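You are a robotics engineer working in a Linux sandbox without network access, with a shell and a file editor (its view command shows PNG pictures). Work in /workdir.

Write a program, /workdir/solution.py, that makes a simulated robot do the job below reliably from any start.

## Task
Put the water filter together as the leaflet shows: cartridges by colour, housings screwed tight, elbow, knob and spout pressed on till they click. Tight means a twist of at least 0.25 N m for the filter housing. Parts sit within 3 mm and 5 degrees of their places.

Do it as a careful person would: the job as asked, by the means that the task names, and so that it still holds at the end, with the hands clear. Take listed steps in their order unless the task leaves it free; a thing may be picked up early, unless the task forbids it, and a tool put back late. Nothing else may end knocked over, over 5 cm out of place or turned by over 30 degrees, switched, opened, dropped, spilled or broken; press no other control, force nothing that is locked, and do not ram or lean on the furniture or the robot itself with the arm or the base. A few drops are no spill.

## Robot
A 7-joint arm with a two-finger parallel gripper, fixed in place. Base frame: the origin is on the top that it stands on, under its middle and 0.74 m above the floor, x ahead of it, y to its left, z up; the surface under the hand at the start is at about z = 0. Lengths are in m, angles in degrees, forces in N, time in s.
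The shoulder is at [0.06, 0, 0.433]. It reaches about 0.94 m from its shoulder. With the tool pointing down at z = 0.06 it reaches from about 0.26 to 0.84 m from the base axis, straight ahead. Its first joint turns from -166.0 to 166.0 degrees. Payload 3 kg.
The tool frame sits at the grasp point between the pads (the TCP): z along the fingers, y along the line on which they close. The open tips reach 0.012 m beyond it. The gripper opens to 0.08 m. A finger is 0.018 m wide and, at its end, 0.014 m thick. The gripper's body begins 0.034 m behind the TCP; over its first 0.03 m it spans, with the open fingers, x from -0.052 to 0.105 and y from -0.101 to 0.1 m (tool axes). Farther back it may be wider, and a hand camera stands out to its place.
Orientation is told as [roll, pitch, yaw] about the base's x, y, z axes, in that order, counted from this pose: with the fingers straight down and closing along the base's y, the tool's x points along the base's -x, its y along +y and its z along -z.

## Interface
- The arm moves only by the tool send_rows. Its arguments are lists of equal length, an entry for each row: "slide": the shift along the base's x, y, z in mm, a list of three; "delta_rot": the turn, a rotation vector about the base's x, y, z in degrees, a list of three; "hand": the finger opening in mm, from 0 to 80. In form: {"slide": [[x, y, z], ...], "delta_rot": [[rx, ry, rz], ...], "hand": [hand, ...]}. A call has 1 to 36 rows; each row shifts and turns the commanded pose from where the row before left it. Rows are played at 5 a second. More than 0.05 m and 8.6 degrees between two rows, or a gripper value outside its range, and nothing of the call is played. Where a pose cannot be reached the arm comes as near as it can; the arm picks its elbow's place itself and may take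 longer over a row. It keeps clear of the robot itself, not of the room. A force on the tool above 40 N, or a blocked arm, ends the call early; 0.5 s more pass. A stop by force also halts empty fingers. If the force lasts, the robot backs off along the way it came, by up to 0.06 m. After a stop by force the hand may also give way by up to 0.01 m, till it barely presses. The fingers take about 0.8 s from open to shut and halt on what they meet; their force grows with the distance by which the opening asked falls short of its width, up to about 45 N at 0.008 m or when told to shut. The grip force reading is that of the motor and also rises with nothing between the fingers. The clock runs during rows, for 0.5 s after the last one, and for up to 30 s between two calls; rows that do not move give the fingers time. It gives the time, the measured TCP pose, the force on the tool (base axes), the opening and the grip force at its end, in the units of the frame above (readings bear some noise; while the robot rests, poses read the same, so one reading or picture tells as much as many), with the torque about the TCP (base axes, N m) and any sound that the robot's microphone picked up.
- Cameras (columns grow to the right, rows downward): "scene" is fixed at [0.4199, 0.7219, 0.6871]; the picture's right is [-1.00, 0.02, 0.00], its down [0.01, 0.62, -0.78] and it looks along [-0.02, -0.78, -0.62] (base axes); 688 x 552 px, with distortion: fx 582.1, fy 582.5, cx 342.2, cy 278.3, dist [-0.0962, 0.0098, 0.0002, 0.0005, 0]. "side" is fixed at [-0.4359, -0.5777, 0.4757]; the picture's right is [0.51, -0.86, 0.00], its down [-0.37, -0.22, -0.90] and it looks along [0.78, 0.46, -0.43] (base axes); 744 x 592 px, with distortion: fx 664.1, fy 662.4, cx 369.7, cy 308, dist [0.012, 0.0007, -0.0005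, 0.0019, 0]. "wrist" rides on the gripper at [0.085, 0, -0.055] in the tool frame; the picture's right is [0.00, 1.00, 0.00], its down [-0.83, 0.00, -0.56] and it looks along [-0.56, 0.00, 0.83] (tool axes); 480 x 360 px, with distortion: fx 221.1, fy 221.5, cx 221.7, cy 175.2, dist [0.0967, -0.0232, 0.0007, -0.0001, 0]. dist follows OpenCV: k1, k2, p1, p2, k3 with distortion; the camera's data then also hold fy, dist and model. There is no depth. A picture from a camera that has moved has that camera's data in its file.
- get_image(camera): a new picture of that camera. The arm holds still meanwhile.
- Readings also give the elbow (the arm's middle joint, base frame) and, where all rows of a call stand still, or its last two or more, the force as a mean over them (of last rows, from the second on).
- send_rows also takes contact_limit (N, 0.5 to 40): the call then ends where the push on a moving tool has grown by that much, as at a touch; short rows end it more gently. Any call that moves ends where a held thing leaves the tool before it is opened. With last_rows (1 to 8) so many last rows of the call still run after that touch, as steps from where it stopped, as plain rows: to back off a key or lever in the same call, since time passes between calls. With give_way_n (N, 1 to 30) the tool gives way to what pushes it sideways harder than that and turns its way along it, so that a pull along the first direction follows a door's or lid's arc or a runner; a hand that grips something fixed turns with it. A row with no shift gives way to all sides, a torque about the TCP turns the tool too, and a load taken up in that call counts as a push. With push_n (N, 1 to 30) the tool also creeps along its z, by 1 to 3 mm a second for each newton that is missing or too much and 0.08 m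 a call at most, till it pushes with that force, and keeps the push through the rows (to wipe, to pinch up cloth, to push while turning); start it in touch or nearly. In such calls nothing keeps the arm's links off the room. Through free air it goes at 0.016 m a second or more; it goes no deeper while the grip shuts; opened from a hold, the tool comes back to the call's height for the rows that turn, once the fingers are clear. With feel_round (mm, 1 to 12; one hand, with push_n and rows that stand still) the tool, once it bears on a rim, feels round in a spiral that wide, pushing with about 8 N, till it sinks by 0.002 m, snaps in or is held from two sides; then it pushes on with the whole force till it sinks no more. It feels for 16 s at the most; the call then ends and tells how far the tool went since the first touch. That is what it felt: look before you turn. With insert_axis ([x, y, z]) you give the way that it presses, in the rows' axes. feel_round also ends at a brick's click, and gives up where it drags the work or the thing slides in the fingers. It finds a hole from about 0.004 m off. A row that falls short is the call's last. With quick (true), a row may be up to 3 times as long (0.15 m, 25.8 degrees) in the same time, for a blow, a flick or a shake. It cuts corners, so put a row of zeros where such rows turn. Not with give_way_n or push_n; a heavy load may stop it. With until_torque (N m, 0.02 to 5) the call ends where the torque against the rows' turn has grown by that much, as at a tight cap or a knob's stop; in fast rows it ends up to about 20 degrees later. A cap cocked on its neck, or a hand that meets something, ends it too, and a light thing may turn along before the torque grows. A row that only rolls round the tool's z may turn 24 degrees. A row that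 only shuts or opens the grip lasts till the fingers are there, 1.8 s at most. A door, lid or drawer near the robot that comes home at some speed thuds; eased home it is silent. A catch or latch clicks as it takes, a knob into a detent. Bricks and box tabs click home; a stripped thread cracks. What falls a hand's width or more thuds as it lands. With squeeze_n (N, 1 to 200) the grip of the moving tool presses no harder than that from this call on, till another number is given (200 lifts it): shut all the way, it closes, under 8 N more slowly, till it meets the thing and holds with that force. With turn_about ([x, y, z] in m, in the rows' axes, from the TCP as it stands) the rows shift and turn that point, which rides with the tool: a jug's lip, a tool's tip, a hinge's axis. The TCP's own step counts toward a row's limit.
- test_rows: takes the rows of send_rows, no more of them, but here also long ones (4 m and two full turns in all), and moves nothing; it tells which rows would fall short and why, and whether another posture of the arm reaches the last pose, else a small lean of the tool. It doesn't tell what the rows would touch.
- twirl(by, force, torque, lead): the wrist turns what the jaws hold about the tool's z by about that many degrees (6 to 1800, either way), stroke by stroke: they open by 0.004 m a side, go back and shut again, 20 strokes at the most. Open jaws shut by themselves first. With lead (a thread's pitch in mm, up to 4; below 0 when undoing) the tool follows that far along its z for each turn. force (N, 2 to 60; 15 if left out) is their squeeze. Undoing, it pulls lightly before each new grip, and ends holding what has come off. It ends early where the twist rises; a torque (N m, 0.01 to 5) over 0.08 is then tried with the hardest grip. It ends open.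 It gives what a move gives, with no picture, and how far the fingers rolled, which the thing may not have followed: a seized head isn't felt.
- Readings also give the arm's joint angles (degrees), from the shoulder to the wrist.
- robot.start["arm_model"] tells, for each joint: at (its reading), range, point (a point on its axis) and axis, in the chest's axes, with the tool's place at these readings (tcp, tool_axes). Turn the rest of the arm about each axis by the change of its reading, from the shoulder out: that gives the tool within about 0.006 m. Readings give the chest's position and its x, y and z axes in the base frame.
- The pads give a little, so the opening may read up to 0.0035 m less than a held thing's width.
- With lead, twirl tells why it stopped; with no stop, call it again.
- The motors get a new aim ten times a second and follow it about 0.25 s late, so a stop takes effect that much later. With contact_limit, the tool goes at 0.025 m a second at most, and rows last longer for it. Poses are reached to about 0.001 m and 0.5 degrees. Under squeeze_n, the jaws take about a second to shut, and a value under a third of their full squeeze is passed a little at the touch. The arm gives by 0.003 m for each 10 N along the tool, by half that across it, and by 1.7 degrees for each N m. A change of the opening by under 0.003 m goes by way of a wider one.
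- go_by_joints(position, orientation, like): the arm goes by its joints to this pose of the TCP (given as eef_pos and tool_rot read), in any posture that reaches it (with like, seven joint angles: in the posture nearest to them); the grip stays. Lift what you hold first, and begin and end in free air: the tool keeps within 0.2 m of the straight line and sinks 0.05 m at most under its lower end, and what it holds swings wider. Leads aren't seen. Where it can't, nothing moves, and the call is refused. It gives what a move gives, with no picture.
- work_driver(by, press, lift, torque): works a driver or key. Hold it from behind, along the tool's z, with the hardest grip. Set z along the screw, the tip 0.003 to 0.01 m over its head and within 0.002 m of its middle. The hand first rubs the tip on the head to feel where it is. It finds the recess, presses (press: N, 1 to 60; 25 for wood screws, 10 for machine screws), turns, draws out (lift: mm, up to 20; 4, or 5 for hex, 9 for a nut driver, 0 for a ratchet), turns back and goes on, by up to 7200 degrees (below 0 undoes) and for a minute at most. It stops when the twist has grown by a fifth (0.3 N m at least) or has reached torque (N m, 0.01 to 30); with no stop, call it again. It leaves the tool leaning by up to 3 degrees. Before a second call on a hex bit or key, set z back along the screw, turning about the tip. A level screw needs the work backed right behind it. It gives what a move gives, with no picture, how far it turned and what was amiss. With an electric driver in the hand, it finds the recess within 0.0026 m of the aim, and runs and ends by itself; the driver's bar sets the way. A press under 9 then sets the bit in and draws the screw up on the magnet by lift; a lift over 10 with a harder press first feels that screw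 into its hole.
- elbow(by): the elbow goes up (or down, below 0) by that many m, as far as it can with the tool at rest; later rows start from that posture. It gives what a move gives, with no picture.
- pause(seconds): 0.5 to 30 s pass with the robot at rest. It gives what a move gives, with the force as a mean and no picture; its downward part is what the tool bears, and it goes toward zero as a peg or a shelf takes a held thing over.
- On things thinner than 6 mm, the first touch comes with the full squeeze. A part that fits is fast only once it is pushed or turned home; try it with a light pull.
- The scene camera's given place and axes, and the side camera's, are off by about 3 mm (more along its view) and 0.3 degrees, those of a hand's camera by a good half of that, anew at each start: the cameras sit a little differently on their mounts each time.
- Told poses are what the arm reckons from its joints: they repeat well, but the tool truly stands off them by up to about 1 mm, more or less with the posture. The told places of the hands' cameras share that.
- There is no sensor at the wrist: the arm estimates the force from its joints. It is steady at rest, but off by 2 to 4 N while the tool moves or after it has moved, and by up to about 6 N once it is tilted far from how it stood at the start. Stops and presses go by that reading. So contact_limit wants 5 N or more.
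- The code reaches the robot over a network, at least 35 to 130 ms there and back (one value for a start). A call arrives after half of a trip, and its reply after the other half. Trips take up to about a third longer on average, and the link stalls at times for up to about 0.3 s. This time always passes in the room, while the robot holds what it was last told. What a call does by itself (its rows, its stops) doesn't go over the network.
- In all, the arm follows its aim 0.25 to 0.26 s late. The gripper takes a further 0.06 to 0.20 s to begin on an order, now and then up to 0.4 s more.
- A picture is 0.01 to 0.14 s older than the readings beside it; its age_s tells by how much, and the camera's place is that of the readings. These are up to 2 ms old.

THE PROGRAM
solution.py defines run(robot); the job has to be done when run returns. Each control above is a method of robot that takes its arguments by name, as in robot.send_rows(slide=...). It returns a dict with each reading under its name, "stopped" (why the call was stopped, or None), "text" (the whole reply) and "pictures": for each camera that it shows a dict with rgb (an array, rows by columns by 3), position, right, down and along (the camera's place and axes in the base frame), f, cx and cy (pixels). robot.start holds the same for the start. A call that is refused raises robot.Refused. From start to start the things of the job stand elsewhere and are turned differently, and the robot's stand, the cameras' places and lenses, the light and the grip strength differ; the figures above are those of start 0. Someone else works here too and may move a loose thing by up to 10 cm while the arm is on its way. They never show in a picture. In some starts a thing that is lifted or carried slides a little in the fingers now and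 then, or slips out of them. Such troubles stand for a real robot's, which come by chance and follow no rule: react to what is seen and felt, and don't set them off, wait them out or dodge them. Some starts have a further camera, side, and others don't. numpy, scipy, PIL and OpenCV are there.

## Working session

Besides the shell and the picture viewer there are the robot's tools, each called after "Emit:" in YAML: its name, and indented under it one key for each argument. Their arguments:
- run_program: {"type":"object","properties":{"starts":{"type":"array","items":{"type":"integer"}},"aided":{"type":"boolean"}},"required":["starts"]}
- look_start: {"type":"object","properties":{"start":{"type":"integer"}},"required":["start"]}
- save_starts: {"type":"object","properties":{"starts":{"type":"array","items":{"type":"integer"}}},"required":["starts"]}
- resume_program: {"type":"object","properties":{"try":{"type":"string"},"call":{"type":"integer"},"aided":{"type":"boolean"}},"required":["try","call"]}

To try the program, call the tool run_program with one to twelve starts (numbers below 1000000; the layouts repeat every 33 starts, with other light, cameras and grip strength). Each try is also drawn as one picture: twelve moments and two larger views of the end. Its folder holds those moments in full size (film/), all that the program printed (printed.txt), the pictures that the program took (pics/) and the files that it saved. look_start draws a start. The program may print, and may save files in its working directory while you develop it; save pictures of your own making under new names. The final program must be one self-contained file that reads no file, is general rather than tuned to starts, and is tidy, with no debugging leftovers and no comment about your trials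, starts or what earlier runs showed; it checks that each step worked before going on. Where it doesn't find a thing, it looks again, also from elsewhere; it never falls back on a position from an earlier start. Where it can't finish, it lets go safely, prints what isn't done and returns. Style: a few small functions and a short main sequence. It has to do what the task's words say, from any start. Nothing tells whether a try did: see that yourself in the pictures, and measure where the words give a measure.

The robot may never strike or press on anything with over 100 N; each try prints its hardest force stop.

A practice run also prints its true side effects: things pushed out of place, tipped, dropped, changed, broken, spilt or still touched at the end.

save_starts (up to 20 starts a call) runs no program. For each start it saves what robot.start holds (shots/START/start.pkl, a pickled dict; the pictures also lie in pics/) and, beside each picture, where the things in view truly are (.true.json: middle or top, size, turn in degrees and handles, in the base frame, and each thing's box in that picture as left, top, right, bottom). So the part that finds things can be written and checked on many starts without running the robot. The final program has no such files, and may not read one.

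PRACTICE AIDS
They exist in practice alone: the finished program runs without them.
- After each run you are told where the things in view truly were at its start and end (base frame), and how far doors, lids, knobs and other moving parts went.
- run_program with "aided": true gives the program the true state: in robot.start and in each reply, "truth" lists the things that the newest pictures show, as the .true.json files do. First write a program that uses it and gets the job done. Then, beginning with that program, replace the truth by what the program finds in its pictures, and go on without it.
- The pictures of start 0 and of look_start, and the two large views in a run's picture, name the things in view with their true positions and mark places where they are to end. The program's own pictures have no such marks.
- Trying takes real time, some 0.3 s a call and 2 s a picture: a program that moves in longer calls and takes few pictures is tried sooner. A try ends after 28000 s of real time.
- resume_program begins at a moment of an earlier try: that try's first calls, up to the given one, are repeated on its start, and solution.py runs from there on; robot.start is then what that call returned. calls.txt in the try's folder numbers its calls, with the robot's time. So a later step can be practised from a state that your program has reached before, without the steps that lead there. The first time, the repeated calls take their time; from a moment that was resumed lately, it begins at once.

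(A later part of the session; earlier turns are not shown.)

```bash
cd /workdir; wc -l src/*; cat src/a_geometry.py src/b_parts.py src/c_vision.py
```

```text
  199 src/a_geometry.py
  124 src/b_parts.py
  143 src/c_vision.py
  189 src/d_finding.py
  135 src/e_reach.py
   74 src/f_arm.py
  105 src/g_cell.py
  140 src/h_survey.py
  192 src/i_handling.py
  266 src/j_job.py
 1567 total
"""Puts the water filter together in the order of its leaflet.

Lengths are in mm and angles in degrees. A pose is a 4 x 4 matrix; most helpers
take whole stacks of them, so that many candidates are judged at once.
"""
from contextlib import suppress
from dataclasses import dataclass, field
from itertools import chain, product

import cv2
import numpy as np
from scipy import ndimage
from scipy.spatial import ConvexHull
from scipy.spatial.transform import Rotation

X, Y, Z = np.eye(3)
FLAT = X + Y
POINT = np.zeros((1, 4))    # a ball (x, y, z, radius) of no size


class Trouble(Exception):
    """A step did not go as it should."""


# ---------------------------------------------------------------- geometry

def shift(vector):
    pose = np.zeros(np.shape(vector)[:-1] + (4, 4)) + np.eye(4)
    pose[..., :3, 3] = vector
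    return pose


def turn(axis, angle):
    angle = np.radians(angle)[..., None, None]
    cross = np.zeros((4, 4))
    cross[:3, :3] = np.cross(np.eye(3), axis)
    return np.eye(4) + np.sin(angle) * cross + (1 - np.cos(angle)) * (cross @ cross)


def twist(step):
    """The pose for a shift and a rotation vector, six numbers in all."""
    step = np.asarray(step, float)
    pose = shift(step[..., :3])
    pose[..., :3, :3] = Rotation.from_rotvec(step[..., 3:], degrees=True).as_matrix()
    return pose


def inverse(pose):
    back = shift(-np.einsum("...ji,...j->...i", pose[..., :3, :3], pose[..., :3, 3]))
    back[..., :3, :3] = np.swapaxes(pose[..., :3, :3], -1, -2)
    return back


def apply(pose, points):
    return np.asarray(points, float) @ np.swapaxes(pose[..., :3, :3], -1, -2) + pose[..., None, :3, 3]


def place_of(pose, point=(0, 0, 0)):
    return pose[..., :3, :3] @ np.asarray(point, float) + pose[..., :3, 3]


def dot(first, second):
    return np.einsum("...i,...i->...", first, second)


def length(vector):
    return np.sqrt(dot(vector, vector))


def unit(vector):
    return vector / (length(vector)[..., None] + 1e-9)


def raised(pose, height):
    return shift(np.multiply.outer(height, Z)) @ pose


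def withdrawn(tool, way):
    return tool @ shift(np.multiply.outer(way, -Z))


def lean(pose):
    return np.degrees(np.arccos(np.clip(pose[..., 2, 2], -1, 1)))


def heading(vector):
    return np.degrees(np.arctan2(vector[..., 1], vector[..., 0]))


def difference(first, second):
    """The shift and the rotation vector that lead from one pose to another."""
    rotation = Rotation.from_matrix(second[:3, :3] @ first[:3, :3].T)
    return np.r_[place_of(second) - place_of(first), rotation.as_rotvec(degrees=True)]


def grid(*axes):
    return np.stack(np.meshgrid(*axes, indexing="ij"), -1).reshape(-1, len(axes)).astype(float)


def span(reach, step):
    return np.arange(-reach, reach + step / 2, step)


def circle(radius, angles):
    return radius * turn(Z, angles)[..., :3, 0]


DOWN = turn(Y, 180)


class Shape:
    """A solid of cylinders (radius, end, end) and boxes (corner, corner).

    Tubes are cylinders whose rims don't show, glass hides nothing, and lines
    only show.
    """

    def __init__(self, cylinders=(), tubes=(), glass=(), lines=(), boxes=()):
        solids = [*cylinders, *tubes, *glass]
        self.radius = np.array([r for r, _, _ in solids], float)
        self.start = np.array([a for _, a, _ in solids], float).reshape(-1, 3)
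        along = np.array([b for _, _, b in solids], float).reshape(-1, 3) - self.start
        self.axis, self.size = unit(along), length(along)
        self.opaque = (np.arange(len(solids)) < len(solids) - len(glass)) & (self.size > 1)
        self.boxes = np.array(boxes, float).reshape(-1, 2, 3)
        corners = np.vstack([self.start, self.start + along, *self.boxes])
        self.middle = (corners.min(0) + corners.max(0)) / 2
        self.bound = length(corners - self.middle).max() + self.radius.max(initial=0)
        edges = [e for solid in [*solids, *lines] for e in self._sides(*solid)]
        edges += [e for cylinder in cylinders for e in self._rims(*cylinder)]
        self.edges = [np.array(column, float) for column in zip(*edges)]
        self.balls = np.array([(*(start + axis * along), radius)
                               for start, axis, size, radius in zip(self.start, self.axis, self.size, self.radius)
                               for along in np.arange(min(radius, size) / 2, size, max(radius, 8)) if size > 1]).reshape(-1, 4)
        self.balls[:, 2] = self.balls[:, 2:].max(1)

    @property
    def rims(self):
        return np.vstack([self.start, *(self.outline(1e4 * eye)[0] for eye in (X, Y))])

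    @staticmethod
    def _sides(radius, start, end):
        along = np.subtract(end, start)
        count = min(round(length(along) / 3.5), 14)
        return [(start + along * (k + .5) / count, unit(along), side)
                for k in range(count) for side in {radius, -radius}]

    @staticmethod
    def _rims(radius, start, end):
        axis = unit(np.subtract(end, start))
        frame = Rotation.align_vectors([axis], [Z])[0].as_matrix()
        spokes = circle(1, np.linspace(0, 360, 12 + int(radius), endpoint=False)) @ frame.T
        ends = (start, end) if length(np.subtract(end, start)) > 1 else (end,)
        return [(centre + radius * spoke, np.cross(axis, spoke), 0) for centre in ends for spoke in spokes]

    def distance(self, points):
        """How far the points are outside the solid; below 0 inside."""
        axial = points @ self.axis.T - (self.start * self.axis).sum(1)
        square = length(points)[..., None] ** 2 - 2 * points @ self.start.T + length(self.start) ** 2
        rounds = np.stack([np.sqrt(np.abs(square - axial ** 2)) - self.radius,
                           np.abs(axial - self.size / 2) - self.size / 2], -1)
        blocks = np.maximum(self.boxes[:, 0] - points[..., None, :], points[..., None, :] - self.boxes[:, 1])
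        return np.minimum(*[(length(np.maximum(over, 0)) + np.minimum(over.max(-1), 0)).min(-1, initial=1e3)
                            for over in (rounds, blocks)])

    def hides(self, points, eye):
        """Whether something opaque stands between each point and the eye."""
        hidden = np.zeros(points.shape[:-1], bool)
        sight = eye - points
        for low, high in self.boxes[(self.boxes[:, 1] - self.boxes[:, 0]).min(1) > 10]:
            ends = [np.moveaxis((corner - points) / (sight + 1e-9), -1, 0).copy() for corner in (low + 2, high - 2)]
            hidden |= np.minimum(*ends).max(0, initial=0) < np.maximum(*ends).min(0, initial=1)
        for k in np.flatnonzero(self.opaque):
            offset, axis = points - self.start[k], self.axis[k]
            axial, climb = offset @ axis, sight @ axis + 1e-9
            ends = (.4 - axial) / climb, (self.size[k] - .4 - axial) / climb
            first, last = np.maximum(np.minimum(*ends), 0), np.minimum(np.maximum(*ends), 1)
            offset, drift = offset - axial[..., None] * axis, sight - climb[..., None] * axis
            nearest = np.clip(-dot(offset, drift) / (dot(drift, drift) + 1e-9), first, last)
            hidden |= (first < last) & (length(offset + nearest[..., None] * drift) < self.radius[k] - .4)
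        return hidden

    def outline(self, eye, every=1):
        """Points of the edges as seen from the eye, their tangents, and which of them show."""
        centres, tangents, radii = (column[::every] for column in self.edges)
        points = centres + radii[:, None] * unit(np.cross(tangents, eye - centres))
        return points, tangents, ~self.hides(points, eye)


def post(radius, low, high, x=0, y=0):
    return radius, (x, y, low), (x, y, high)


def disc(radius, height, x=0, y=0):
    return post(radius, height, height + .1, x, y)


def bent(radius, points):
    return [(radius, a, b) for a, b in zip(points, points[1:])]


# ------------------------------------------------------------------- parts

# Colours as logarithms of red, green and blue, counted from the table's.
WHITE, BLACK = (.1, .1, .1), (-1.15, -1.15, -1.1)
BLUE, YELLOW, ORANGE = (-1.07, -.72, -.2), (-.1, -.27, -1.22), (.1, -.25, -.65)
SPINS, PITCHES = np.arange(0, 360, 10), span(70, 5)
BOSSES = (-86, 0, 86)
SEAL_RADIUS = 26.25
UPRIGHT = 0, 0


@dataclass(eq=False)
class Kind:
    """What is known of a sort of thing. Its frame stands on its foot."""
    name: str
    shape: Shape
    colour: tuple = None
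    patch: tuple = (0, 0)       # radius and height of a circle inside its colour
    ring: tuple = None          # radius and height of the rim it is spotted by
    tumbles: tuple = ()         # (roll, tip) of the ways it may lie on its side
    grips: list = field(default_factory=list)
    blot: tuple = None          # colour, radius and place of a spot that stands out more than its body
    halo: Shape = None          # a shell round a shiny thing, where there should be no edges
    floors: tuple = (0, 8)      # heights that it may rest on, the usual one first
    round: bool = True
    count: int = 1
    depth: float = 0            # how far it slides into its seat
    drop: float = 0             # how far above its seat it is let go
    slack: float = 8            # how much wider the fingers open to let go
    clicks: bool = False

    @property
    def tall(self):
        return self.shape.middle[2] > 40


@dataclass(eq=False)
class Thing:
    kind: Kind
    pose: np.ndarray
    likeness: float = 0

    @property
    def shape(self):
        return self.kind.shape

    @property
    def middle(self):
        return place_of(self.pose, self.shape.middle)


def grips(width, point, spins=None, pitches=PITCHES, aside=0, above=False, handicap=0, back=3):
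    """Sets of tool poses that hold a part alike, each with the width that it reads and its handicap.

    The pads' middle is at the point, or with above their lowest corner.
    """
    found = []
    for spin, pitch in product([SPINS] if spins is None else np.reshape(spins, (-1, 1)), pitches):
        rise = above * 9.3 * (np.cos(np.radians(pitch)) + abs(np.sin(np.radians(pitch))))
        found.append((shift(point) @ turn(Z, spin) @ shift((0, aside, rise)) @ withdrawn(turn(Y, 180 + pitch), back), width, handicap))
    return found


def cartridge(name, colour):
    return Kind(name + " cartridge", Shape([post(20, 0, 96), disc(6.8, 96), disc(6.8, -.1)]), colour, (14, 88), (20, 96),
                [(0, 90)], grips(39.5, (0, 0, 78)), depth=16)


BASE = Kind("base", Shape(
    [solid for x in BOSSES for solid in (post(22.7, 32, 47.2, x, 14), post(6.3, 47.2, 62.6, x, 14), disc(6.2, 32, x - 30.6, -38))]
    + [post(12, 32, 53.5, -150, 12), disc(6.5, 53.5, -150, 12), post(12, 32, 53.2, 150, 20), disc(6.5, 53.2, 150, 20),
       post(12.9, 32, 36, 150, -34), post(3.8, 36, 47.4, 150, -34)], boxes=[((-175, -58, 0), (175, 58, 33))]),
    ring=(22.7, 47.2), round=False,
    grips=[grip for spin in range(0, 360, 15)
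           for grip in grips(45.6, (0, 14, 34.7), spin, span(40, 10), above=True, handicap=15 * abs(np.sin(np.radians(spin))))])
MAT = Kind("mat", Shape(
    [solid for x, y, top in ((72.4, -90, 20.4), (72.4, 0, 20.4), (72.4, 90, 20.4), (128.4, -90, 27))
     for solid in (post(10.2, 8, top, x, y), disc(6.6, top, x, y))] + [post(10.2, 8, 32, 128.1, 105.2)],
    lines=bent(0, [(-41.3, -134.6, 8), (158.3, -134.6, 8), (158.3, 134.6, 8), (-41.3, 134.6, 8), (-41.3, -134.6, 8)]),
    boxes=[((-41.3, -134.6, 0), (158.3, 134.6, 8))]
    + [((-33, y + rail - 7.5, 8), (33, y + rail + 7.5, 16)) for y in (-90, 0, 90) for rail in (-21, 21)]), round=False)
SEAL = Kind("seal", Shape(glass=bent(2.25, circle(SEAL_RADIUS, np.arange(0, 361, 15)) + 2.25 * Z)), BLACK, (SEAL_RADIUS, 2),
            (28.5, 2.25), floors=(16, 8, 0), count=3, drop=19.5, slack=4.5,
            grips=[grip for side in (1, -1) for low, handicap in ((-3, 0), (.5, 25))
                   for grip in grips(4.6, (0, 0, low), None, span(55, 5), side * SEAL_RADIUS, above=True, handicap=handicap)])
CARTRIDGES = cartridge("white", WHITE), cartridge("black", BLACK), cartridge("orange", ORANGE)
STOPPER = Kind("stopper", Shape([post(6.6, 0, 10.8), post(15.9, 10.8, 13.3), post(7, 13.3, 24)]), BLUE, (9, 13), None,
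               [(0, 48)], grips(13.4, (0, 0, 14.5), above=True), count=3, depth=10)
HOUSING = Kind("housing", Shape([disc(28.7, 20), disc(23.3, 20), disc(24.7, 127)], tubes=[post(29, 0, 20)], glass=[post(25.7, 20, 127)]),
               WHITE, (27, 20), (23.3, 20), [(0, 91.5)], grips(51.6, (0, 0, 110)), count=3, depth=116)
SCREEN = Kind("screen", Shape([post(10.6, 16.6, 19.4), post(6.4, 19.4, 28.2), disc(2.8, 28.2)], tubes=[post(5.1, 0, 16.6)]), YELLOW, (4, 21), None,
              [(0, 71), (0, 114)], grips(12, (0, 0, 20), above=True), depth=16)
ELBOW = Kind("elbow", Shape([post(16, 0, 35.3), (7.2, (16, 0, 28.3), (29.6, 0, 28.3)), (7.4, (29.6, 0, 28.3), (33.8, 0, 28.3))]),
             WHITE, (9, 18), (16, 35.3), [(75, 90), (-75, 90)],
             grips(49.3, (9, 0, 27), (90, -90)) + grips(31.6, (0, 0, 24), [s + d for s in (0, 180) for d in (-30, -15, 0, 15, 30)])
             + [grip for spin, side in ((105, 1), (-105, 1), (75, -1), (-75, -1))
                for grip in grips(31.6, (0, 0, 11), spin, side * np.arange(50, 91, 5), handicap=30)],
             blot=(BLUE, 1, (32, 0, 28)), round=False, depth=21, clicks=True)
KNOB = Kind("knob", Shape([post(13.4, 0, 19.8)]), BLUE, (7, 11), None, [(0, 90)],
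            grips(27, (0, 0, 4), above=True) + grips(27, (0, 0, 0), above=True, handicap=10, back=6), depth=12, clicks=True)
ARCH = [(37 - 37 * np.cos(angle), 0, 132.5 + 37 * np.sin(angle)) for angle in np.linspace(0, np.pi, 13)]
SPOUT = Kind("spout", Shape([post(9.3, 19, 42)], tubes=[post(5, 0, 19), *bent(4.7, [(0, 0, 42), *ARCH, (74, 0, 122)])]),
             halo=Shape(glass=bent(7.7, [(0, 0, 50), *ARCH, (74, 0, 122)])),
             grips=grips(9.3, (1, 0, 142), 0, span(50, 5)) + grips(9.3, (1, 0, 142), 180, span(50, 5), handicap=8),
             round=False, depth=18, clicks=True)
LEAFLET = Kind("leaflet", Shape(lines=bent(0, [(0, -210, 200), (0, -210, 0), (0, 210, 0), (0, 210, 200)]),
                                boxes=[((0, -212, -20), (130, 212, 302))]))
WALL = Kind("wall", Shape(lines=bent(0, [(x, 0, 0) for x in span(600, 200)]), boxes=[((-2000, 0, -50), (2000, 300, 2000))]))
STAND = Kind("stand", Shape([post(110, 0, 70), post(35, 100, 1200, -160, 170)], boxes=[((-210, -133, 62), (159, 228, 109))]))
COLUMN = Kind("robot", Shape([post(92, 100, 300, 60), post(145, 300, 520, 60)], boxes=[((-95, -95, 100), (60, 95, 240))]))
PARTS = SPOUT, SEAL, *CARTRIDGES[::-1], HOUSING, STOPPER, KNOB, SCREEN, ELBOW

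# The leaflet's steps, each with the pose of its part on the base.
STEPS = [*((SEAL, shift((x, 14, 32))) for x in BOSSES),
         *((kind, shift((x, 14, 48))) for kind, x in zip(CARTRIDGES, BOSSES)),
         *((STOPPER, shift((x, 14, 133.5))) for x in BOSSES),
         *((HOUSING, shift((x, 14, 44))) for x in BOSSES),
         (SCREEN, shift((-150, 12, 37.5))),
         (ELBOW, shift((-150, 12, 45)) @ turn(Z, 90)),
         (KNOB, shift((150, -34, 35.5))),
         (SPOUT, shift((150, 20, 36)) @ turn(Z, -90))]
SPOUT_HOLDER = 128.1, 105.2, 13.5


# ------------------------------------------------------------------ seeing

FINGER_CORNERS = np.array([(x, y, z) for x in (-11, 11) for y, z in ((-1, 13.5), (16, 13.5), (31, -15), (31, -50), (3, -50))])


class View:
    """A picture of the wrist camera with its geometry."""

    def __init__(self, picture, tool, opening, mount):
        self.told = shift(np.array(picture["position"]) * 1000)
        axes = np.transpose([picture[name] for name in ("right", "down", "along")])
        self.told[:3, :3] = Rotation.from_matrix(axes).as_matrix()
        self.mount, self.tool = mount, tool
        self.focal = np.array([picture["f"], picture.get("fy", picture["f"])])
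        self.centre = np.array([picture["cx"], picture["cy"]])
        self.lens = np.array(picture.get("dist", np.zeros(5)))
        self.rgb = cv2.GaussianBlur(picture["rgb"].astype(np.float32), (0, 0), .7)
        tone = np.log(self.rgb + 6)
        self.tone = tone - np.median(tone[tone.sum(2) >= np.median(tone.sum(2))], 0)
        self.open = np.zeros(self.rgb.shape[:2], np.float32)
        self.open[4:-18, 4:-4] = 1
        for side in (1, -1):
            corners = self.project(apply(tool, (FINGER_CORNERS + Y * opening / 2) * (1, side, 1)))
            cv2.fillConvexPoly(self.open, cv2.convexHull(corners.astype(np.int32)), 0)
        self.grain = grain_of(self.tone) * self.open[..., None]

    @property
    def pose(self):
        return self.told @ self.mount

    def project(self, points):
        local = apply(inverse(self.pose), points)
        flat = np.clip(local[..., :2] / np.maximum(local[..., 2:], 1), -1.5, 1.5)
        k1, k2, p1, p2, k3 = self.lens
        r2 = np.minimum(length(flat)[..., None] ** 2, 2.5)
        return self.centre + self.focal * (flat * (1 + r2 * (k1 + r2 * (k2 + r2 * k3))) + r2 * (p2, p1)
                                           + 2 * flat * (flat @ (p2, p1))[..., None])

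    def rays(self, pixels):
        matrix = np.array([[self.focal[0], 0, self.centre[0]], [0, self.focal[1], self.centre[1]], Z])
        flat = cv2.undistortPoints(pixels.reshape(-1, 1, 2), matrix, self.lens).reshape(-1, 2)
        return unit(np.c_[flat, np.ones(len(flat))] @ self.pose[:3, :3].T)

    def sees(self, points, others=()):
        """The pixels of the points, and which of them are in sight."""
        pixels = self.project(points)
        shows = sample(self.open, pixels) > .99
        shows[shows] = ~hidden(np.asarray(points)[shows], place_of(self.pose), others)
        return pixels, shows

    def outline(self, shape, poses, others=(), every=1):
        """For a shape in some poses: its edge points, their pixels and normals, and which show."""
        local, tangents, shows = shape.outline(apply(inverse(poses), [place_of(self.pose)]), every)
        pixels, clear = self.sees(apply(poses, local), others)
        along = unit(self.project(apply(poses, local + .1 * tangents)) - pixels)
        return local, pixels, along[..., ::-1] * (1, -1), shows & clear


def hidden(points, eyes, things):
    """Whether any of the things stands between each point and its eye."""
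    covered, eyes = np.zeros(len(points), bool), np.broadcast_to(eyes, points.shape)
    if things:
        middles, sight = np.array([thing.middle for thing in things]), unit(points - eyes)
        aside = dot(middles, middles)[:, None] - 2 * middles @ eyes.T + dot(eyes, eyes) - (middles @ sight.T - dot(eyes, sight)) ** 2
        for thing, near in zip(things, aside < np.array([[thing.shape.bound ** 2] for thing in things])):
            if near.any():
                back = inverse(thing.pose)
                covered[near] |= thing.shape.hides(apply(back, points[near]), apply(back, eyes[near]))
    return covered


def sample(image, pixels):
    rows = pixels.astype(np.float32).reshape(len(pixels), -1, 2)
    return cv2.remap(image, rows, None, cv2.INTER_LINEAR).reshape(pixels.shape[:-1] + image.shape[2:])


def grain_of(tone):
    """The direction of the edge at each pixel as a doubled angle, of length near 1 where it is clear."""
    gx, gy = (cv2.Sobel(tone, -1, *order, scale=1 / 8) for order in ((1, 0), (0, 1)))
    xx, yy, xy = dot(gx, gx), dot(gy, gy), dot(gx, gy)
    return np.dstack([xx - yy, 2 * xy]) / (xx + yy + .07 ** 2)[..., None]


def doubled(normals):
    return np.stack([normals[..., 0] ** 2 - normals[..., 1] ** 2, 2 * normals[..., 0] * normals[..., 1]], -1)


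def match(shape, poses, views, others=()):
    """How well the shape's edges agree with the pictures in each pose: 0 for chance, 1 for a full match."""
    if len(poses) > 500:
        return np.concatenate([match(shape, some, views, others) for some in np.array_split(poses, len(poses) // 500 + 1)])
    every = 1 + 2 * (len(shape.edges[0]) // 120) if len(poses) > 100 else 1
    agreement, count = np.zeros(len(poses)), 12
    for view in views:
        _, pixels, normals, shows = view.outline(shape, poses, others, every)
        agreement += (dot(sample(view.grain, pixels), doubled(normals)) * shows).sum(-1)
        count += shows.sum(-1)
    return agreement / count


def nearest_edges(view, pixels, normals, reach):
    """How far along its normal the picture's edge lies from each pixel, and how clear that edge is."""
    steps = span(reach + .75, .25)
    profile = sample(view.rgb, pixels[:, None] + steps[:, None] * normals[:, None])
    slope = length(profile[:, 4:] - profile[:, :-4])
    steps, rows = steps[2:-2], np.arange(len(pixels))
    peaks = (slope[:, 1:-1] > slope[:, :-2]) & (slope[:, 1:-1] >= slope[:, 2:])
    k = (slope[:, 1:-1] * peaks / (1 + (steps[1:-1] / reach) ** 2)).argmax(1) + 1
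    before, top, after = slope[rows, k - 1], slope[rows, k], slope[rows, k + 1]
    offsets = steps[k] + np.clip((after - before) / (2 * top - before - after + 1e-6), -1, 1) / 8
    agreement = dot(sample(view.grain, pixels + offsets[:, None] * normals), doubled(normals))
    return offsets, np.maximum(agreement, 0) * peaks.any(1)


def refine(shape, pose, views, spread, axes=None, others=(), mount_spread=None):
    """Fits a pose to the pictures' edges, and with mount_spread the camera's mount as well.

    The spread tells how far the pose may be off along and about the axes, which
    are the base frame's at the shape's middle if none are given.
    """
    axes = shift(place_of(pose, shape.middle)) if axes is None else axes
    spread = np.r_[spread, np.zeros(6) if mount_spread is None else mount_spread]
    mount, fit = views[0].mount.copy(), np.zeros(12)
    for reach in (4, 3, 2.5, 2, 1.5, 1.5):
        trials = (fit + np.vstack([np.zeros(12), np.eye(12) * .01])) * spread
        poses = axes @ twist(trials[:, :6]) @ inverse(axes) @ pose
        rows = [np.zeros((0, 14))]
        for view in views:
            local, pixels, normals, shows = view.outline(shape, poses[0], others)
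            if shows.any():
                seen = view.pose @ inverse(view.told @ mount @ twist(trials[:, 6:])) @ poses
                slopes = dot(view.project(apply(seen[1:], local)) - pixels, normals).T / .01
                rows.append(np.c_[(slopes[shows], *nearest_edges(view, pixels[shows], normals[shows], reach))])
        slopes, offsets, clarity = np.split(np.vstack(rows), [12, 13], 1)
        step = np.zeros(12)
        for scale in (reach / 2, reach / 3, reach / 4):
            weighted = slopes.T * (clarity / (1 + ((offsets - slopes @ step[:, None]) / scale) ** 2)).T
            step = np.linalg.solve(weighted @ slopes + np.eye(12), weighted @ offsets[:, 0] - fit)
        fit += step
        views[0].mount[:] = mount @ twist((fit * spread)[6:])
    return axes @ twist((fit * spread)[:6]) @ inverse(axes) @ pose
```

```bash
cd /workdir; cat src/d_finding.py src/e_reach.py src/f_arm.py
```

```text
# ----------------------------------------------------------------- finding

def facing(views, point, others=(), count=4):
    """The nearest of the views that have the point in sight."""
    seeing = [view for view in views if view.sees([point], others)[1][0]]
    return sorted(seeing, key=lambda view: length(place_of(view.pose) - point))[:count]


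def off_colour(tone, colour):
    miss = tone - colour
    shade = miss @ np.full((3, 1), 1 / 3)
    return length(np.where((colour == BLACK) & (shade > 0), .7, .3) * shade + (miss - shade) / (.45 + length(colour - np.mean(colour))))


def hue_of(colour):
    return unit(np.subtract(colour, np.mean(colour) * (colour not in (WHITE, BLACK))))


def mean_seen(measure, points, views, others):
    """For each row of points, the mean of a measure of their tone in the views that show them."""
    total, count = 0, 1e-3
    for view in views:
        pixels, shows = view.sees(points, others)
        total += (measure(sample(view.tone, pixels)) * shows).sum(-1)
        count += shows.sum(-1)
    return total / count


def likeness(kind, poses, views, others=()):
    """The match of the edges, less what the colour is off and less stray edges close by."""
    score = match(kind.shape, poses, views, others)
    if kind.halo:
        score -= .7 * match(kind.halo, poses, views, others)
    if kind.colour:
        points = apply(poses, circle(kind.patch[0], range(0, 360, 60)) + kind.patch[1] * Z)
        score -= mean_seen(lambda tone: np.clip(off_colour(tone, kind.colour) - .3, 0, .5), points, views, others)
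    if kind.blot:
        colour, _, spot = kind.blot
        score += mean_seen(lambda tone: np.clip(tone @ hue_of(colour), 0, .25) - .1, apply(poses, [spot]), views, others)
    return score


def ring_cue(radius):
    offsets = grid(*[span(2 * round(radius / 2) + 4, 2)] * 2)
    weights = np.exp(-((length(offsets) - radius) / 1.8) ** 2)
    kernel = (doubled(unit(offsets)) * weights[:, None] / weights.sum()).reshape(round(len(offsets) ** .5), -1, 2)

    def cue(tone, shows):
        grain = grain_of(tone) * shows[..., None]
        return sum(cv2.filter2D(grain[..., k], -1, kernel[..., k].T) for k in (0, 1))
    return cue


def blob_cue(colour, radius):
    def cue(tone, shows):
        tint = tone @ hue_of(colour)
        ground = cv2.morphologyEx(np.where(shows, tint, 9), cv2.MORPH_OPEN, np.ones((radius + 7, radius + 7)))
        return cv2.GaussianBlur(np.maximum(tint - ground, 0) * shows, (0, 0), 1 + radius / 6)
    return cue


def sites(cue, views, region, level, count, others=()):
    """The places of a flat region (middle, reach) where the cue is strongest at that level above it."""
    middle, reach = region
    axis = span(reach, 8)
    points = (grid(axis, axis, [level]) + middle).reshape(len(axis), -1, 3)
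    total, seen = np.zeros((2, 4 * len(axis), 4 * len(axis)))
    for view in views:
        pixels, shows = view.sees(points, others)
        weights = shows * np.maximum(1 - length(points - place_of(view.pose)) / 900, 0)
        for window in ndimage.find_objects(np.ceil(weights).astype(int)):
            fine = tuple(slice(4 * part.start, 4 * part.stop) for part in window)
            fine_pixels, fine_weights = (cv2.resize(image[window], None, fx=4, fy=4) for image in (pixels, weights))
            total[fine] += cue(sample(view.tone, fine_pixels), fine_weights > 0) * fine_weights
            seen[fine] += fine_weights
    strength = total / (seen + .25)
    peaks = (strength == ndimage.maximum_filter(strength, 13)) & (strength > .03)
    places = np.c_[points[0, 0, :2] + 2 * np.argwhere(peaks) - 3, np.full(peaks.sum(), middle[2])]
    strength = strength[peaks] * (gaps(shift(places + 20 * Z), POINT, others)[:, 0] > 5)
    return places[[k for k in np.argsort(-strength)[:count] if strength[k] > .25 * strength.max()]]


def climb(kind, poses, views, spread, others=()):
    """The thing that fits the pictures best near any of these poses."""
    dice = np.random.default_rng(0)
    for scale in (1, .6, .35, 0):
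        best = poses[np.argsort(-likeness(kind, poses, views))[:10]]
        axes = shift(place_of(best, kind.shape.middle * Z))
        steps = twist(dice.normal(0, scale, (20 * len(best), 6)) * spread).reshape(20, -1, 4, 4)
        poses = np.concatenate([best, *(axes @ steps @ inverse(axes) @ best)])
    pose = refine(kind.shape, best[likeness(kind, best, views, others).argmax()], views, spread, others=others)
    return Thing(kind, pose, likeness(kind, pose[None], views, others)[0])


def best_of(things):
    return max(things, key=lambda thing: thing.likeness, default=None)


def rests(kind, tumbles, spot):
    """The poses in which a part may stand or lie on the table or the mat, with that spot of it near the origin."""
    poses = np.concatenate([turn(Z, SPINS if tip or not kind.round else [0]) @ turn(Y, tip) @ turn(Z, roll) for roll, tip in tumbles])
    poses = poses @ shift(-np.array(spot))
    poses = raised(poses, -apply(poses, kind.shape.rims)[..., 2].min(1))
    offsets = span(4 * round(kind.shape.bound / 28), 4)
    return (shift(grid(offsets, offsets, kind.floors))[:, None] @ poses).reshape(-1, 4, 4)


def settle(kind, poses, views, others=()):
    """As climb, for a part that most likely rests squarely but may lean on something."""
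    square = climb(kind, poses, views, (2.5, 2.5, 0, 0, 0, 5), others)
    if square.likeness > .15:
        leaning = climb(kind, square.pose[None], views, (2, 2, 3, 10, 10, 5), others)
        if leaning.likeness > square.likeness + .06:
            return leaning
    return square


def sightings(kind, views, region, others, fallen=False):
    """Things of this kind that the views may show in the region."""
    searches = []
    if kind.ring:
        radius, height = kind.ring
        searches += [(ring_cue(radius), floor + height, rests(kind, [UPRIGHT], Z)) for floor in kind.floors[:3 if fallen else 1]]
    if kind.tumbles and (fallen or not kind.tall):
        colour, radius, spot = kind.blot or (kind.colour, min(kind.patch[0] + 7, 21), kind.patch[1] * Z)
        searches += [(blob_cue(colour, radius), 20, rests(kind, [UPRIGHT, *kind.tumbles], spot))]
    leads = []
    for cue, level, poses in searches:
        for site in sites(cue, views, region, level, 16, others):
            if seeing := facing(views, site + 25 * Z, others):
                scores = likeness(kind, shift(site) @ poses, seeing[:3])
                leads.append((scores.max(), shift(site) @ poses[np.argsort(-scores)[:60]], seeing))
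    leads = sorted(leads, key=lambda lead: -lead[0])[:kind.count + 3]
    return [settle(kind, poses, seeing, others) for _, poses, seeing in leads]


def turned_about(kind, places, offsets, views):
    """A large thing that has one of the offsets at one of the places."""
    poses = (turn(Z, np.arange(0, 360, 3))[:, None] @ shift(-np.array(offsets))).reshape(-1, 4, 4)
    return best_of(climb(kind, shift(place) @ poses, seeing, (2, 2, 0, 0, 0, 1))
                   for place in places if (seeing := facing(views, place)))


def landmarks(views):
    """Points in space that one view and the next both show."""
    sift, found, points = cv2.SIFT_create(contrastThreshold=.02), [], []
    for view in views:
        keys, looks = sift.detectAndCompute(view.rgb.mean(2).astype(np.uint8), view.open.astype(np.uint8))
        if keys:
            found.append((place_of(view.pose), view.rays(np.array([key.pt for key in keys])), looks))
    for (eye, rays, looks), (next_eye, next_rays, next_looks) in zip(found, found[1:]):
        for pair in cv2.BFMatcher(crossCheck=True).match(looks, next_looks):
            ray, next_ray = rays[pair.queryIdx], next_rays[pair.trainIdx]
            normal = np.cross(ray, next_ray)
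            way = np.cross(next_eye - eye, next_ray) @ normal / (normal @ normal + 1e-9)
            if way > 0 and abs(unit(normal) @ (next_eye - eye)) < 3:
                points.append(eye + way * ray)
    return np.reshape(points, (-1, 3))


def find_leaflet(views):
    """The plane, leaning back by 30 degrees, that holds most of the landmarks above the table."""
    points = landmarks(views)
    points = points[(points[:, 2] > 20) & (points[:, 2] < 300)]
    if len(points) < 20:
        return None
    frames = turn(Z, np.arange(360)) @ turn(Y, 30)
    local = apply(inverse(frames), points)
    counts = np.array([(np.abs(depths[::5, None] - depths) < 4).sum(1) for depths in local[..., 0]])
    frame, anchor = np.unravel_index(counts.argmax(), counts.shape)
    members = np.abs(local[frame, :, 0] - local[frame, 5 * anchor, 0]) < 4
    middle = place_of(frames[frame], np.median(local[frame, members], 0))
    foot = middle - frames[frame, :3, 2] * middle[2] / frames[frame, 2, 2]
    return climb(LEAFLET, shift(foot) @ frames[frame] @ shift(np.outer(span(90, 2), Y)), views, (1.5, 1.5, 0, 0, 0, .5))


def find_wall(views, mat, others):
    """The wall rises behind the table's far edge, which runs along the mat."""
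    poses = mat.pose @ shift(np.outer(np.arange(300, 700, 2), Y))
    scores = match(WALL.shape, poses, views, others)
    return Thing(WALL, poses[np.argmax(scores > .5 * scores.max())], scores.max())


def find_spout(views, mat, others):
    poses = mat.pose @ shift(SPOUT_HOLDER) @ turn(Z, np.arange(0, 360, 2)) @ turn(Y, 2)
    seeing = [view for view in views if view.sees(apply(poses[0], [(0, 0, 40), (0, 0, 150)]))[1].any()]
    return [climb(SPOUT, poses, seeing, (1, 1, .5, .7, .7, 2), others)] if seeing else []


# ---------------------------------------------------------------- reaching

SHOULDER, UPPER_ARM, FOREARM, WRIST = np.array([(60, 0, 433), (82.5, 0, 316), (-82.5, 0, 384), (88, 0, -207)])
LOWEST, HIGHEST = np.array([(-164, -99, -164, 32, -164, -33, -209), (164, 99, 164, 174, 164, 179, 119)])
CAMERA = shift((85, 0, -55)) @ turn(Y, -34)
BLOCKED = 100       # costs from here on mean that it can't be done

# Balls (x, y, z, radius) that fill a finger, the rest of the hand and the forearm.
FINGER_BALLS = np.array([(x, y, 12.3, 0) for x in (-9, 9) for y in (0, 13)]
                        + [(-2, 7, 4.5, 7), (2, 7, 4.5, 7), (0, 9.5, -8, 9), (0, 16, -23, 10)])
HAND_BALLS = np.array([(0, y, -56, 23) for y in span(82, 20.5)] + [(0, y, -92, 33) for y in span(70, 28)]
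                      + [(x, y, z, 14) for x in (80, 95) for y in (-5, 5) for z in (-58, -76)]
                      + [(50, 0, -72, 18), (-42, 0, -57, 16), (-42, 0, -75, 16), (0, 0, -148, 54), (0, 0, -205, 60)]
                      + [(-20, -68, -119, 23), (20, -68, -119, 23), (0, -45, -125, 36)])
ARM_BALLS = np.array([(0, 0, 0, 80), (-82, 0, 100, 70), (-82, 0, 200, 75), (-82, 0, 300, 85), (-82, 0, 384, 85)])


def finger_balls(opening):
    return np.vstack([(FINGER_BALLS + (0, opening / 2, 0, 0)) * (1, side, 1, 1) for side in (1, -1)])


def forearm_and_tool(joints):
    q = np.moveaxis(joints, -1, 0)
    forearm = shift(SHOULDER) @ turn(Z, q[0]) @ turn(Y, q[1]) @ turn(Z, q[2]) @ shift(UPPER_ARM) @ turn(Y, q[3])
    wrist = forearm @ shift(FOREARM) @ turn(Z, q[4]) @ turn(Y, q[5] - 180)
    return forearm, wrist @ shift(WRIST) @ turn(Z, -q[6]) @ turn(Y, 180)


def joints_for(tool, roll):
    """The joint angles that reach a pose with the last joint at roll; nan where there are none."""
    wrist = tool @ turn(Y, 180) @ turn(Z, roll) @ shift(-WRIST)
    way = -place_of(inverse(wrist), SHOULDER)
    upper, fore = length(UPPER_ARM), length(FOREARM)
    with np.errstate(invalid="ignore"):
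        bend = np.degrees(np.arccos((length(way) ** 2 - upper ** 2 - fore ** 2) / (2 * upper * fore))
                          + np.arcsin(UPPER_ARM[0] / upper) - np.arcsin(FOREARM[0] / fore))
        bent_way = place_of(turn(Y, -bend), UPPER_ARM) + FOREARM
        nod = np.degrees(np.arctan2(-way[..., 0], way[..., 2]) - np.arccos(bent_way[..., 2] / length(way[..., ::2])))
    swing = heading((turn(Y, nod)[..., :3, :3] @ way[..., None])[..., 0] * bent_way[..., :1] * (1, -1, 1))
    shoulder = wrist @ turn(Y, -nod) @ turn(Z, -swing) @ turn(Y, -bend)
    side = np.where(shoulder[..., 2, :1] > 0, -1, 1)
    return np.stack(np.broadcast_arrays(heading(side * shoulder[..., :3, 2]), side[..., 0] * lean(shoulder),
                                        heading(side * shoulder[..., 2, :2] * (-1, 1)), bend, swing, (nod + 270) % 360 - 90, roll), -1)


def postures(tools):
    """For each row of tool poses: the least strain with which the arm passes them, and its joint angles."""
    joints = joints_for(tools[:, None], np.arange(LOWEST[6] + 4, HIGHEST[6], 6.)[:, None])
    margin = np.minimum(joints - LOWEST, HIGHEST - joints)
    strain = (np.where(margin > 1.5, 3 * np.exp(-np.abs(margin) / 5), BLOCKED).sum(-1)
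              + np.nan_to_num((joints[..., 2] / 60) ** 2 + (joints[..., 4] / 70) ** 2)).max(-1)
    return strain.min(1), joints[np.arange(len(tools)), strain.argmin(1)]


def gaps(poses, balls, things, floor=0):
    """How far each of the balls, carried in each of the poses, stays from the table and the things."""
    centres = apply(poses, balls[:, :3])
    radii = np.broadcast_to(balls[:, 3], centres.shape[:-1])
    gap = centres[..., 2] - radii - floor
    for thing in things:
        near = length(centres - thing.middle) < thing.shape.bound + radii + 40
        gap[near] = np.minimum(gap[near], thing.shape.distance(apply(inverse(thing.pose), centres[near])) - radii[near])
    return gap


def crowding(poses, balls, things, least, comfort, floor=0):
    """A cost that is small where the balls stay clear by more than the comfort, and rises steeply as they come to the least gap."""
    gap = gaps(poses, balls, things, floor).min(-1, initial=1e3)
    spare = (gap - least) / comfort
    return np.where(spare < 0, BLOCKED + least - gap, 4 * np.exp(-np.abs(spare)) + 20 * np.exp(-8 * np.abs(spare)))


def arm_crowding(joints, things):
    return crowding(forearm_and_tool(joints)[0], ARM_BALLS, [thing for thing in things if thing.kind is not COLUMN], 2, 14)


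def way_in(tools):
    """The open hand comes and goes along its fingers."""
    return withdrawn(tools[..., None, :, :], [0, 12, 30, 55, 85])


def way_out(tools, rise):
    """With a part, the hand first rises and then backs away."""
    return withdrawn(raised(tools[..., None, :, :], [rise / 2, rise, rise, rise]), [0, 0, 35, 70])


def effort(tools, opening, things, rise=0, load=np.zeros((0, 4)), held=np.eye(4)):
    """The cost of working at each tool pose, and the joint angles where the way in and the way out end.

    The load is the balls of a part, and held its pose in the hand.
    """
    cost, ends = np.full(len(tools), 1. * BLOCKED), np.zeros((len(tools), 2, 7))
    come, leave = way_in(tools), way_out(tools, rise)
    crowd = (crowding(come, finger_balls(opening), things, .3, 2).max(1)
             + crowding(np.concatenate([come, leave], 1), HAND_BALLS, things, .5, 11).max(1))
    free = crowd < BLOCKED
    if free.any():
        crowd += crowding(leave[:, 2:] @ held[..., None, :, :], load, things, 2, 5).max(1)
        strain, joints = postures(np.stack([come[:, -1], leave[:, -1], tools], 1)[free])
        cost[free] = crowd[free] + strain + arm_crowding(np.nan_to_num(joints), things).max(1) + ((180 - lean(tools[free])) / 45) ** 2
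        ends[free] = joints[:, :2]
    return cost, ends


def heights_over(joints):
    """Postures above this one, with the tool turned alike, and last the folded arm."""
    lifts = np.array([(0, -a, 0, -b, 0, a + b, 0) for a in (0, 10, 22, 40) for b in (0, 14, 32)])
    folded = heading(place_of(forearm_and_tool(joints)[1]) - SHOULDER), -25, 0, 135, 0, 70, joints[6]
    return np.vstack([joints + lifts[1:], folded])


def leg_costs(starts, ends, balls, things):
    """The cost of going straight by the joints from each start to each end. A tight spot may always be left."""
    change = ends - starts[:, None]
    size = np.abs(change * (1, 1, 1, 1, .6, .6, .3)).max(-1)
    shares = np.linspace(0, 1, 2 + int(size.max() / 2.5))
    joints = starts[:, None, None] + change[:, :, None] * shares[:, None]
    crowd = crowding(forearm_and_tool(joints)[1], balls, things, 2, 14) + arm_crowding(joints, things)
    crowd = np.where(crowd <= crowd[..., :1], np.minimum(crowd, 15), crowd)[..., 1:]
    return (size > 0) * (.3 + size / 60 + 3 * crowd.max(-1) + crowd.mean(-1) * size / 8)


def route(start, goal, balls, things):
    """The postures to pass on the way to the goal; where the plain ways are barred, others are tried at random."""
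    dice = np.random.default_rng(0)
    for spread in (0, 5, 10, 10, 20, 20):
        ups, downs = (np.vstack([end, np.clip(dice.normal(heights_over(end), spread), LOWEST + 8, HIGHEST - 8)]) for end in (start, goal))
        cost = (leg_costs(start[None], ups, balls, things).T + leg_costs(ups, downs, balls, things)
                + leg_costs(downs, goal[None], balls, things).T)
        up, down = np.unravel_index(cost.argmin(), cost.shape)
        if cost[up, down] < 3 * BLOCKED:
            return [ups[up]] * bool(up) + [downs[down]] * bool(down) + [goal]
    raise Trouble("there is no free way for the arm")


# ------------------------------------------------------------------ moving

class Arm:
    """The robot's controls in mm, with its latest readings."""

    def __init__(self, robot):
        self.robot, self.opening, self.mount, self.clicks = robot, 80, np.eye(4), 0
        self.read(robot.start)

    def read(self, reply):
        self.tool = shift(np.array(reply["eef_pos"]) * 1000)
        self.tool[:3, :3] = Rotation.from_euler("xyz", reply["tool_rot"], degrees=True).as_matrix() * (-1, 1, -1)
        self.joints, self.width = np.array(reply["joint angles"]), reply["gripper_width"] * 1000
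        self.push, self.stopped, self.text = reply["contact_force"][2], reply["stopped"], reply["text"]
        self.clicks += ("snap" in self.text) - ("pop" in self.text)
        self.rolled = reply.get("fingers rolled", 0)

    def call(self, control, **arguments):
        try:
            self.read(getattr(self.robot, control)(**arguments))
        except self.robot.Refused as refusal:
            raise Trouble(f"{control} was refused: {refusal}") from None

    def as_rows(self, steps):
        steps = np.array(steps, float)
        return dict(slide=steps[:, :3].tolist(), delta_rot=steps[:, 3:].tolist(), hand=[float(self.opening)] * len(steps))

    def rows_through(self, poses):
        return self.as_rows([difference(a, b) for a, b in zip([self.tool, *poses], poses)])

    def grip(self, opening):
        if opening != self.opening:
            self.opening = opening
            self.nudge((0, 0, 0))

    def nudge(self, vector):
        self.call("send_rows", **self.as_rows([(*vector, 0, 0, 0)]))

    def slide(self, goal, pace=20, **limits):
        """Goes straight to the goal, by the pace in each row."""
        way = difference(self.tool, goal)
        count = int(np.clip(np.ceil(max(length(way[:3]) / pace, length(way[3:]) / 6)), 1, 36))
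        self.call("send_rows", **self.as_rows([way / count] * count), **limits)

    def glide(self, goal, pace=20):
        """As slide, where nothing should be in the way."""
        for _ in range(2):
            self.slide(goal, pace)
            if self.stopped:
                raise Trouble(f"the hand was stopped: {self.stopped}")
            if length(place_of(self.tool - goal)) < 3.5:
                return
        raise Trouble("the hand fell short")

    def can_pass(self, poses):
        return "every row is in reach" in self.robot.test_rows(**self.rows_through(poses))["text"]

    def hop(self, goal):
        """Goes straight by the joints, in short stages; where the robot refuses one, the tool is led along that way."""
        count = int(np.ceil((np.abs(goal - self.joints) * (1, 1, 1, 1, 1, 1, .3)).max() / 45 - .02))
        for joints in np.linspace(self.joints, goal, count + 1)[1:]:
            tools = forearm_and_tool(np.linspace(self.joints, joints, 31))[1]
            angles = Rotation.from_matrix(tools[-1, :3, :3] * (-1, 1, -1)).as_euler("xyz", degrees=True)
            try:
                self.call("go_by_joints", position=(place_of(tools[-1]) / 1000).tolist(), orientation=angles.tolist(), like=joints.tolist())
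            except Trouble:
                self.call("send_rows", **self.rows_through(tools[1:]))
            if self.stopped or length(place_of(self.tool - tools[-1])) > 15:
                raise Trouble(f"the arm was stopped: {self.stopped}")

    def view(self):
        return View(self.robot.get_image(camera="wrist")["pictures"]["wrist"], self.tool, self.width, self.mount)
```

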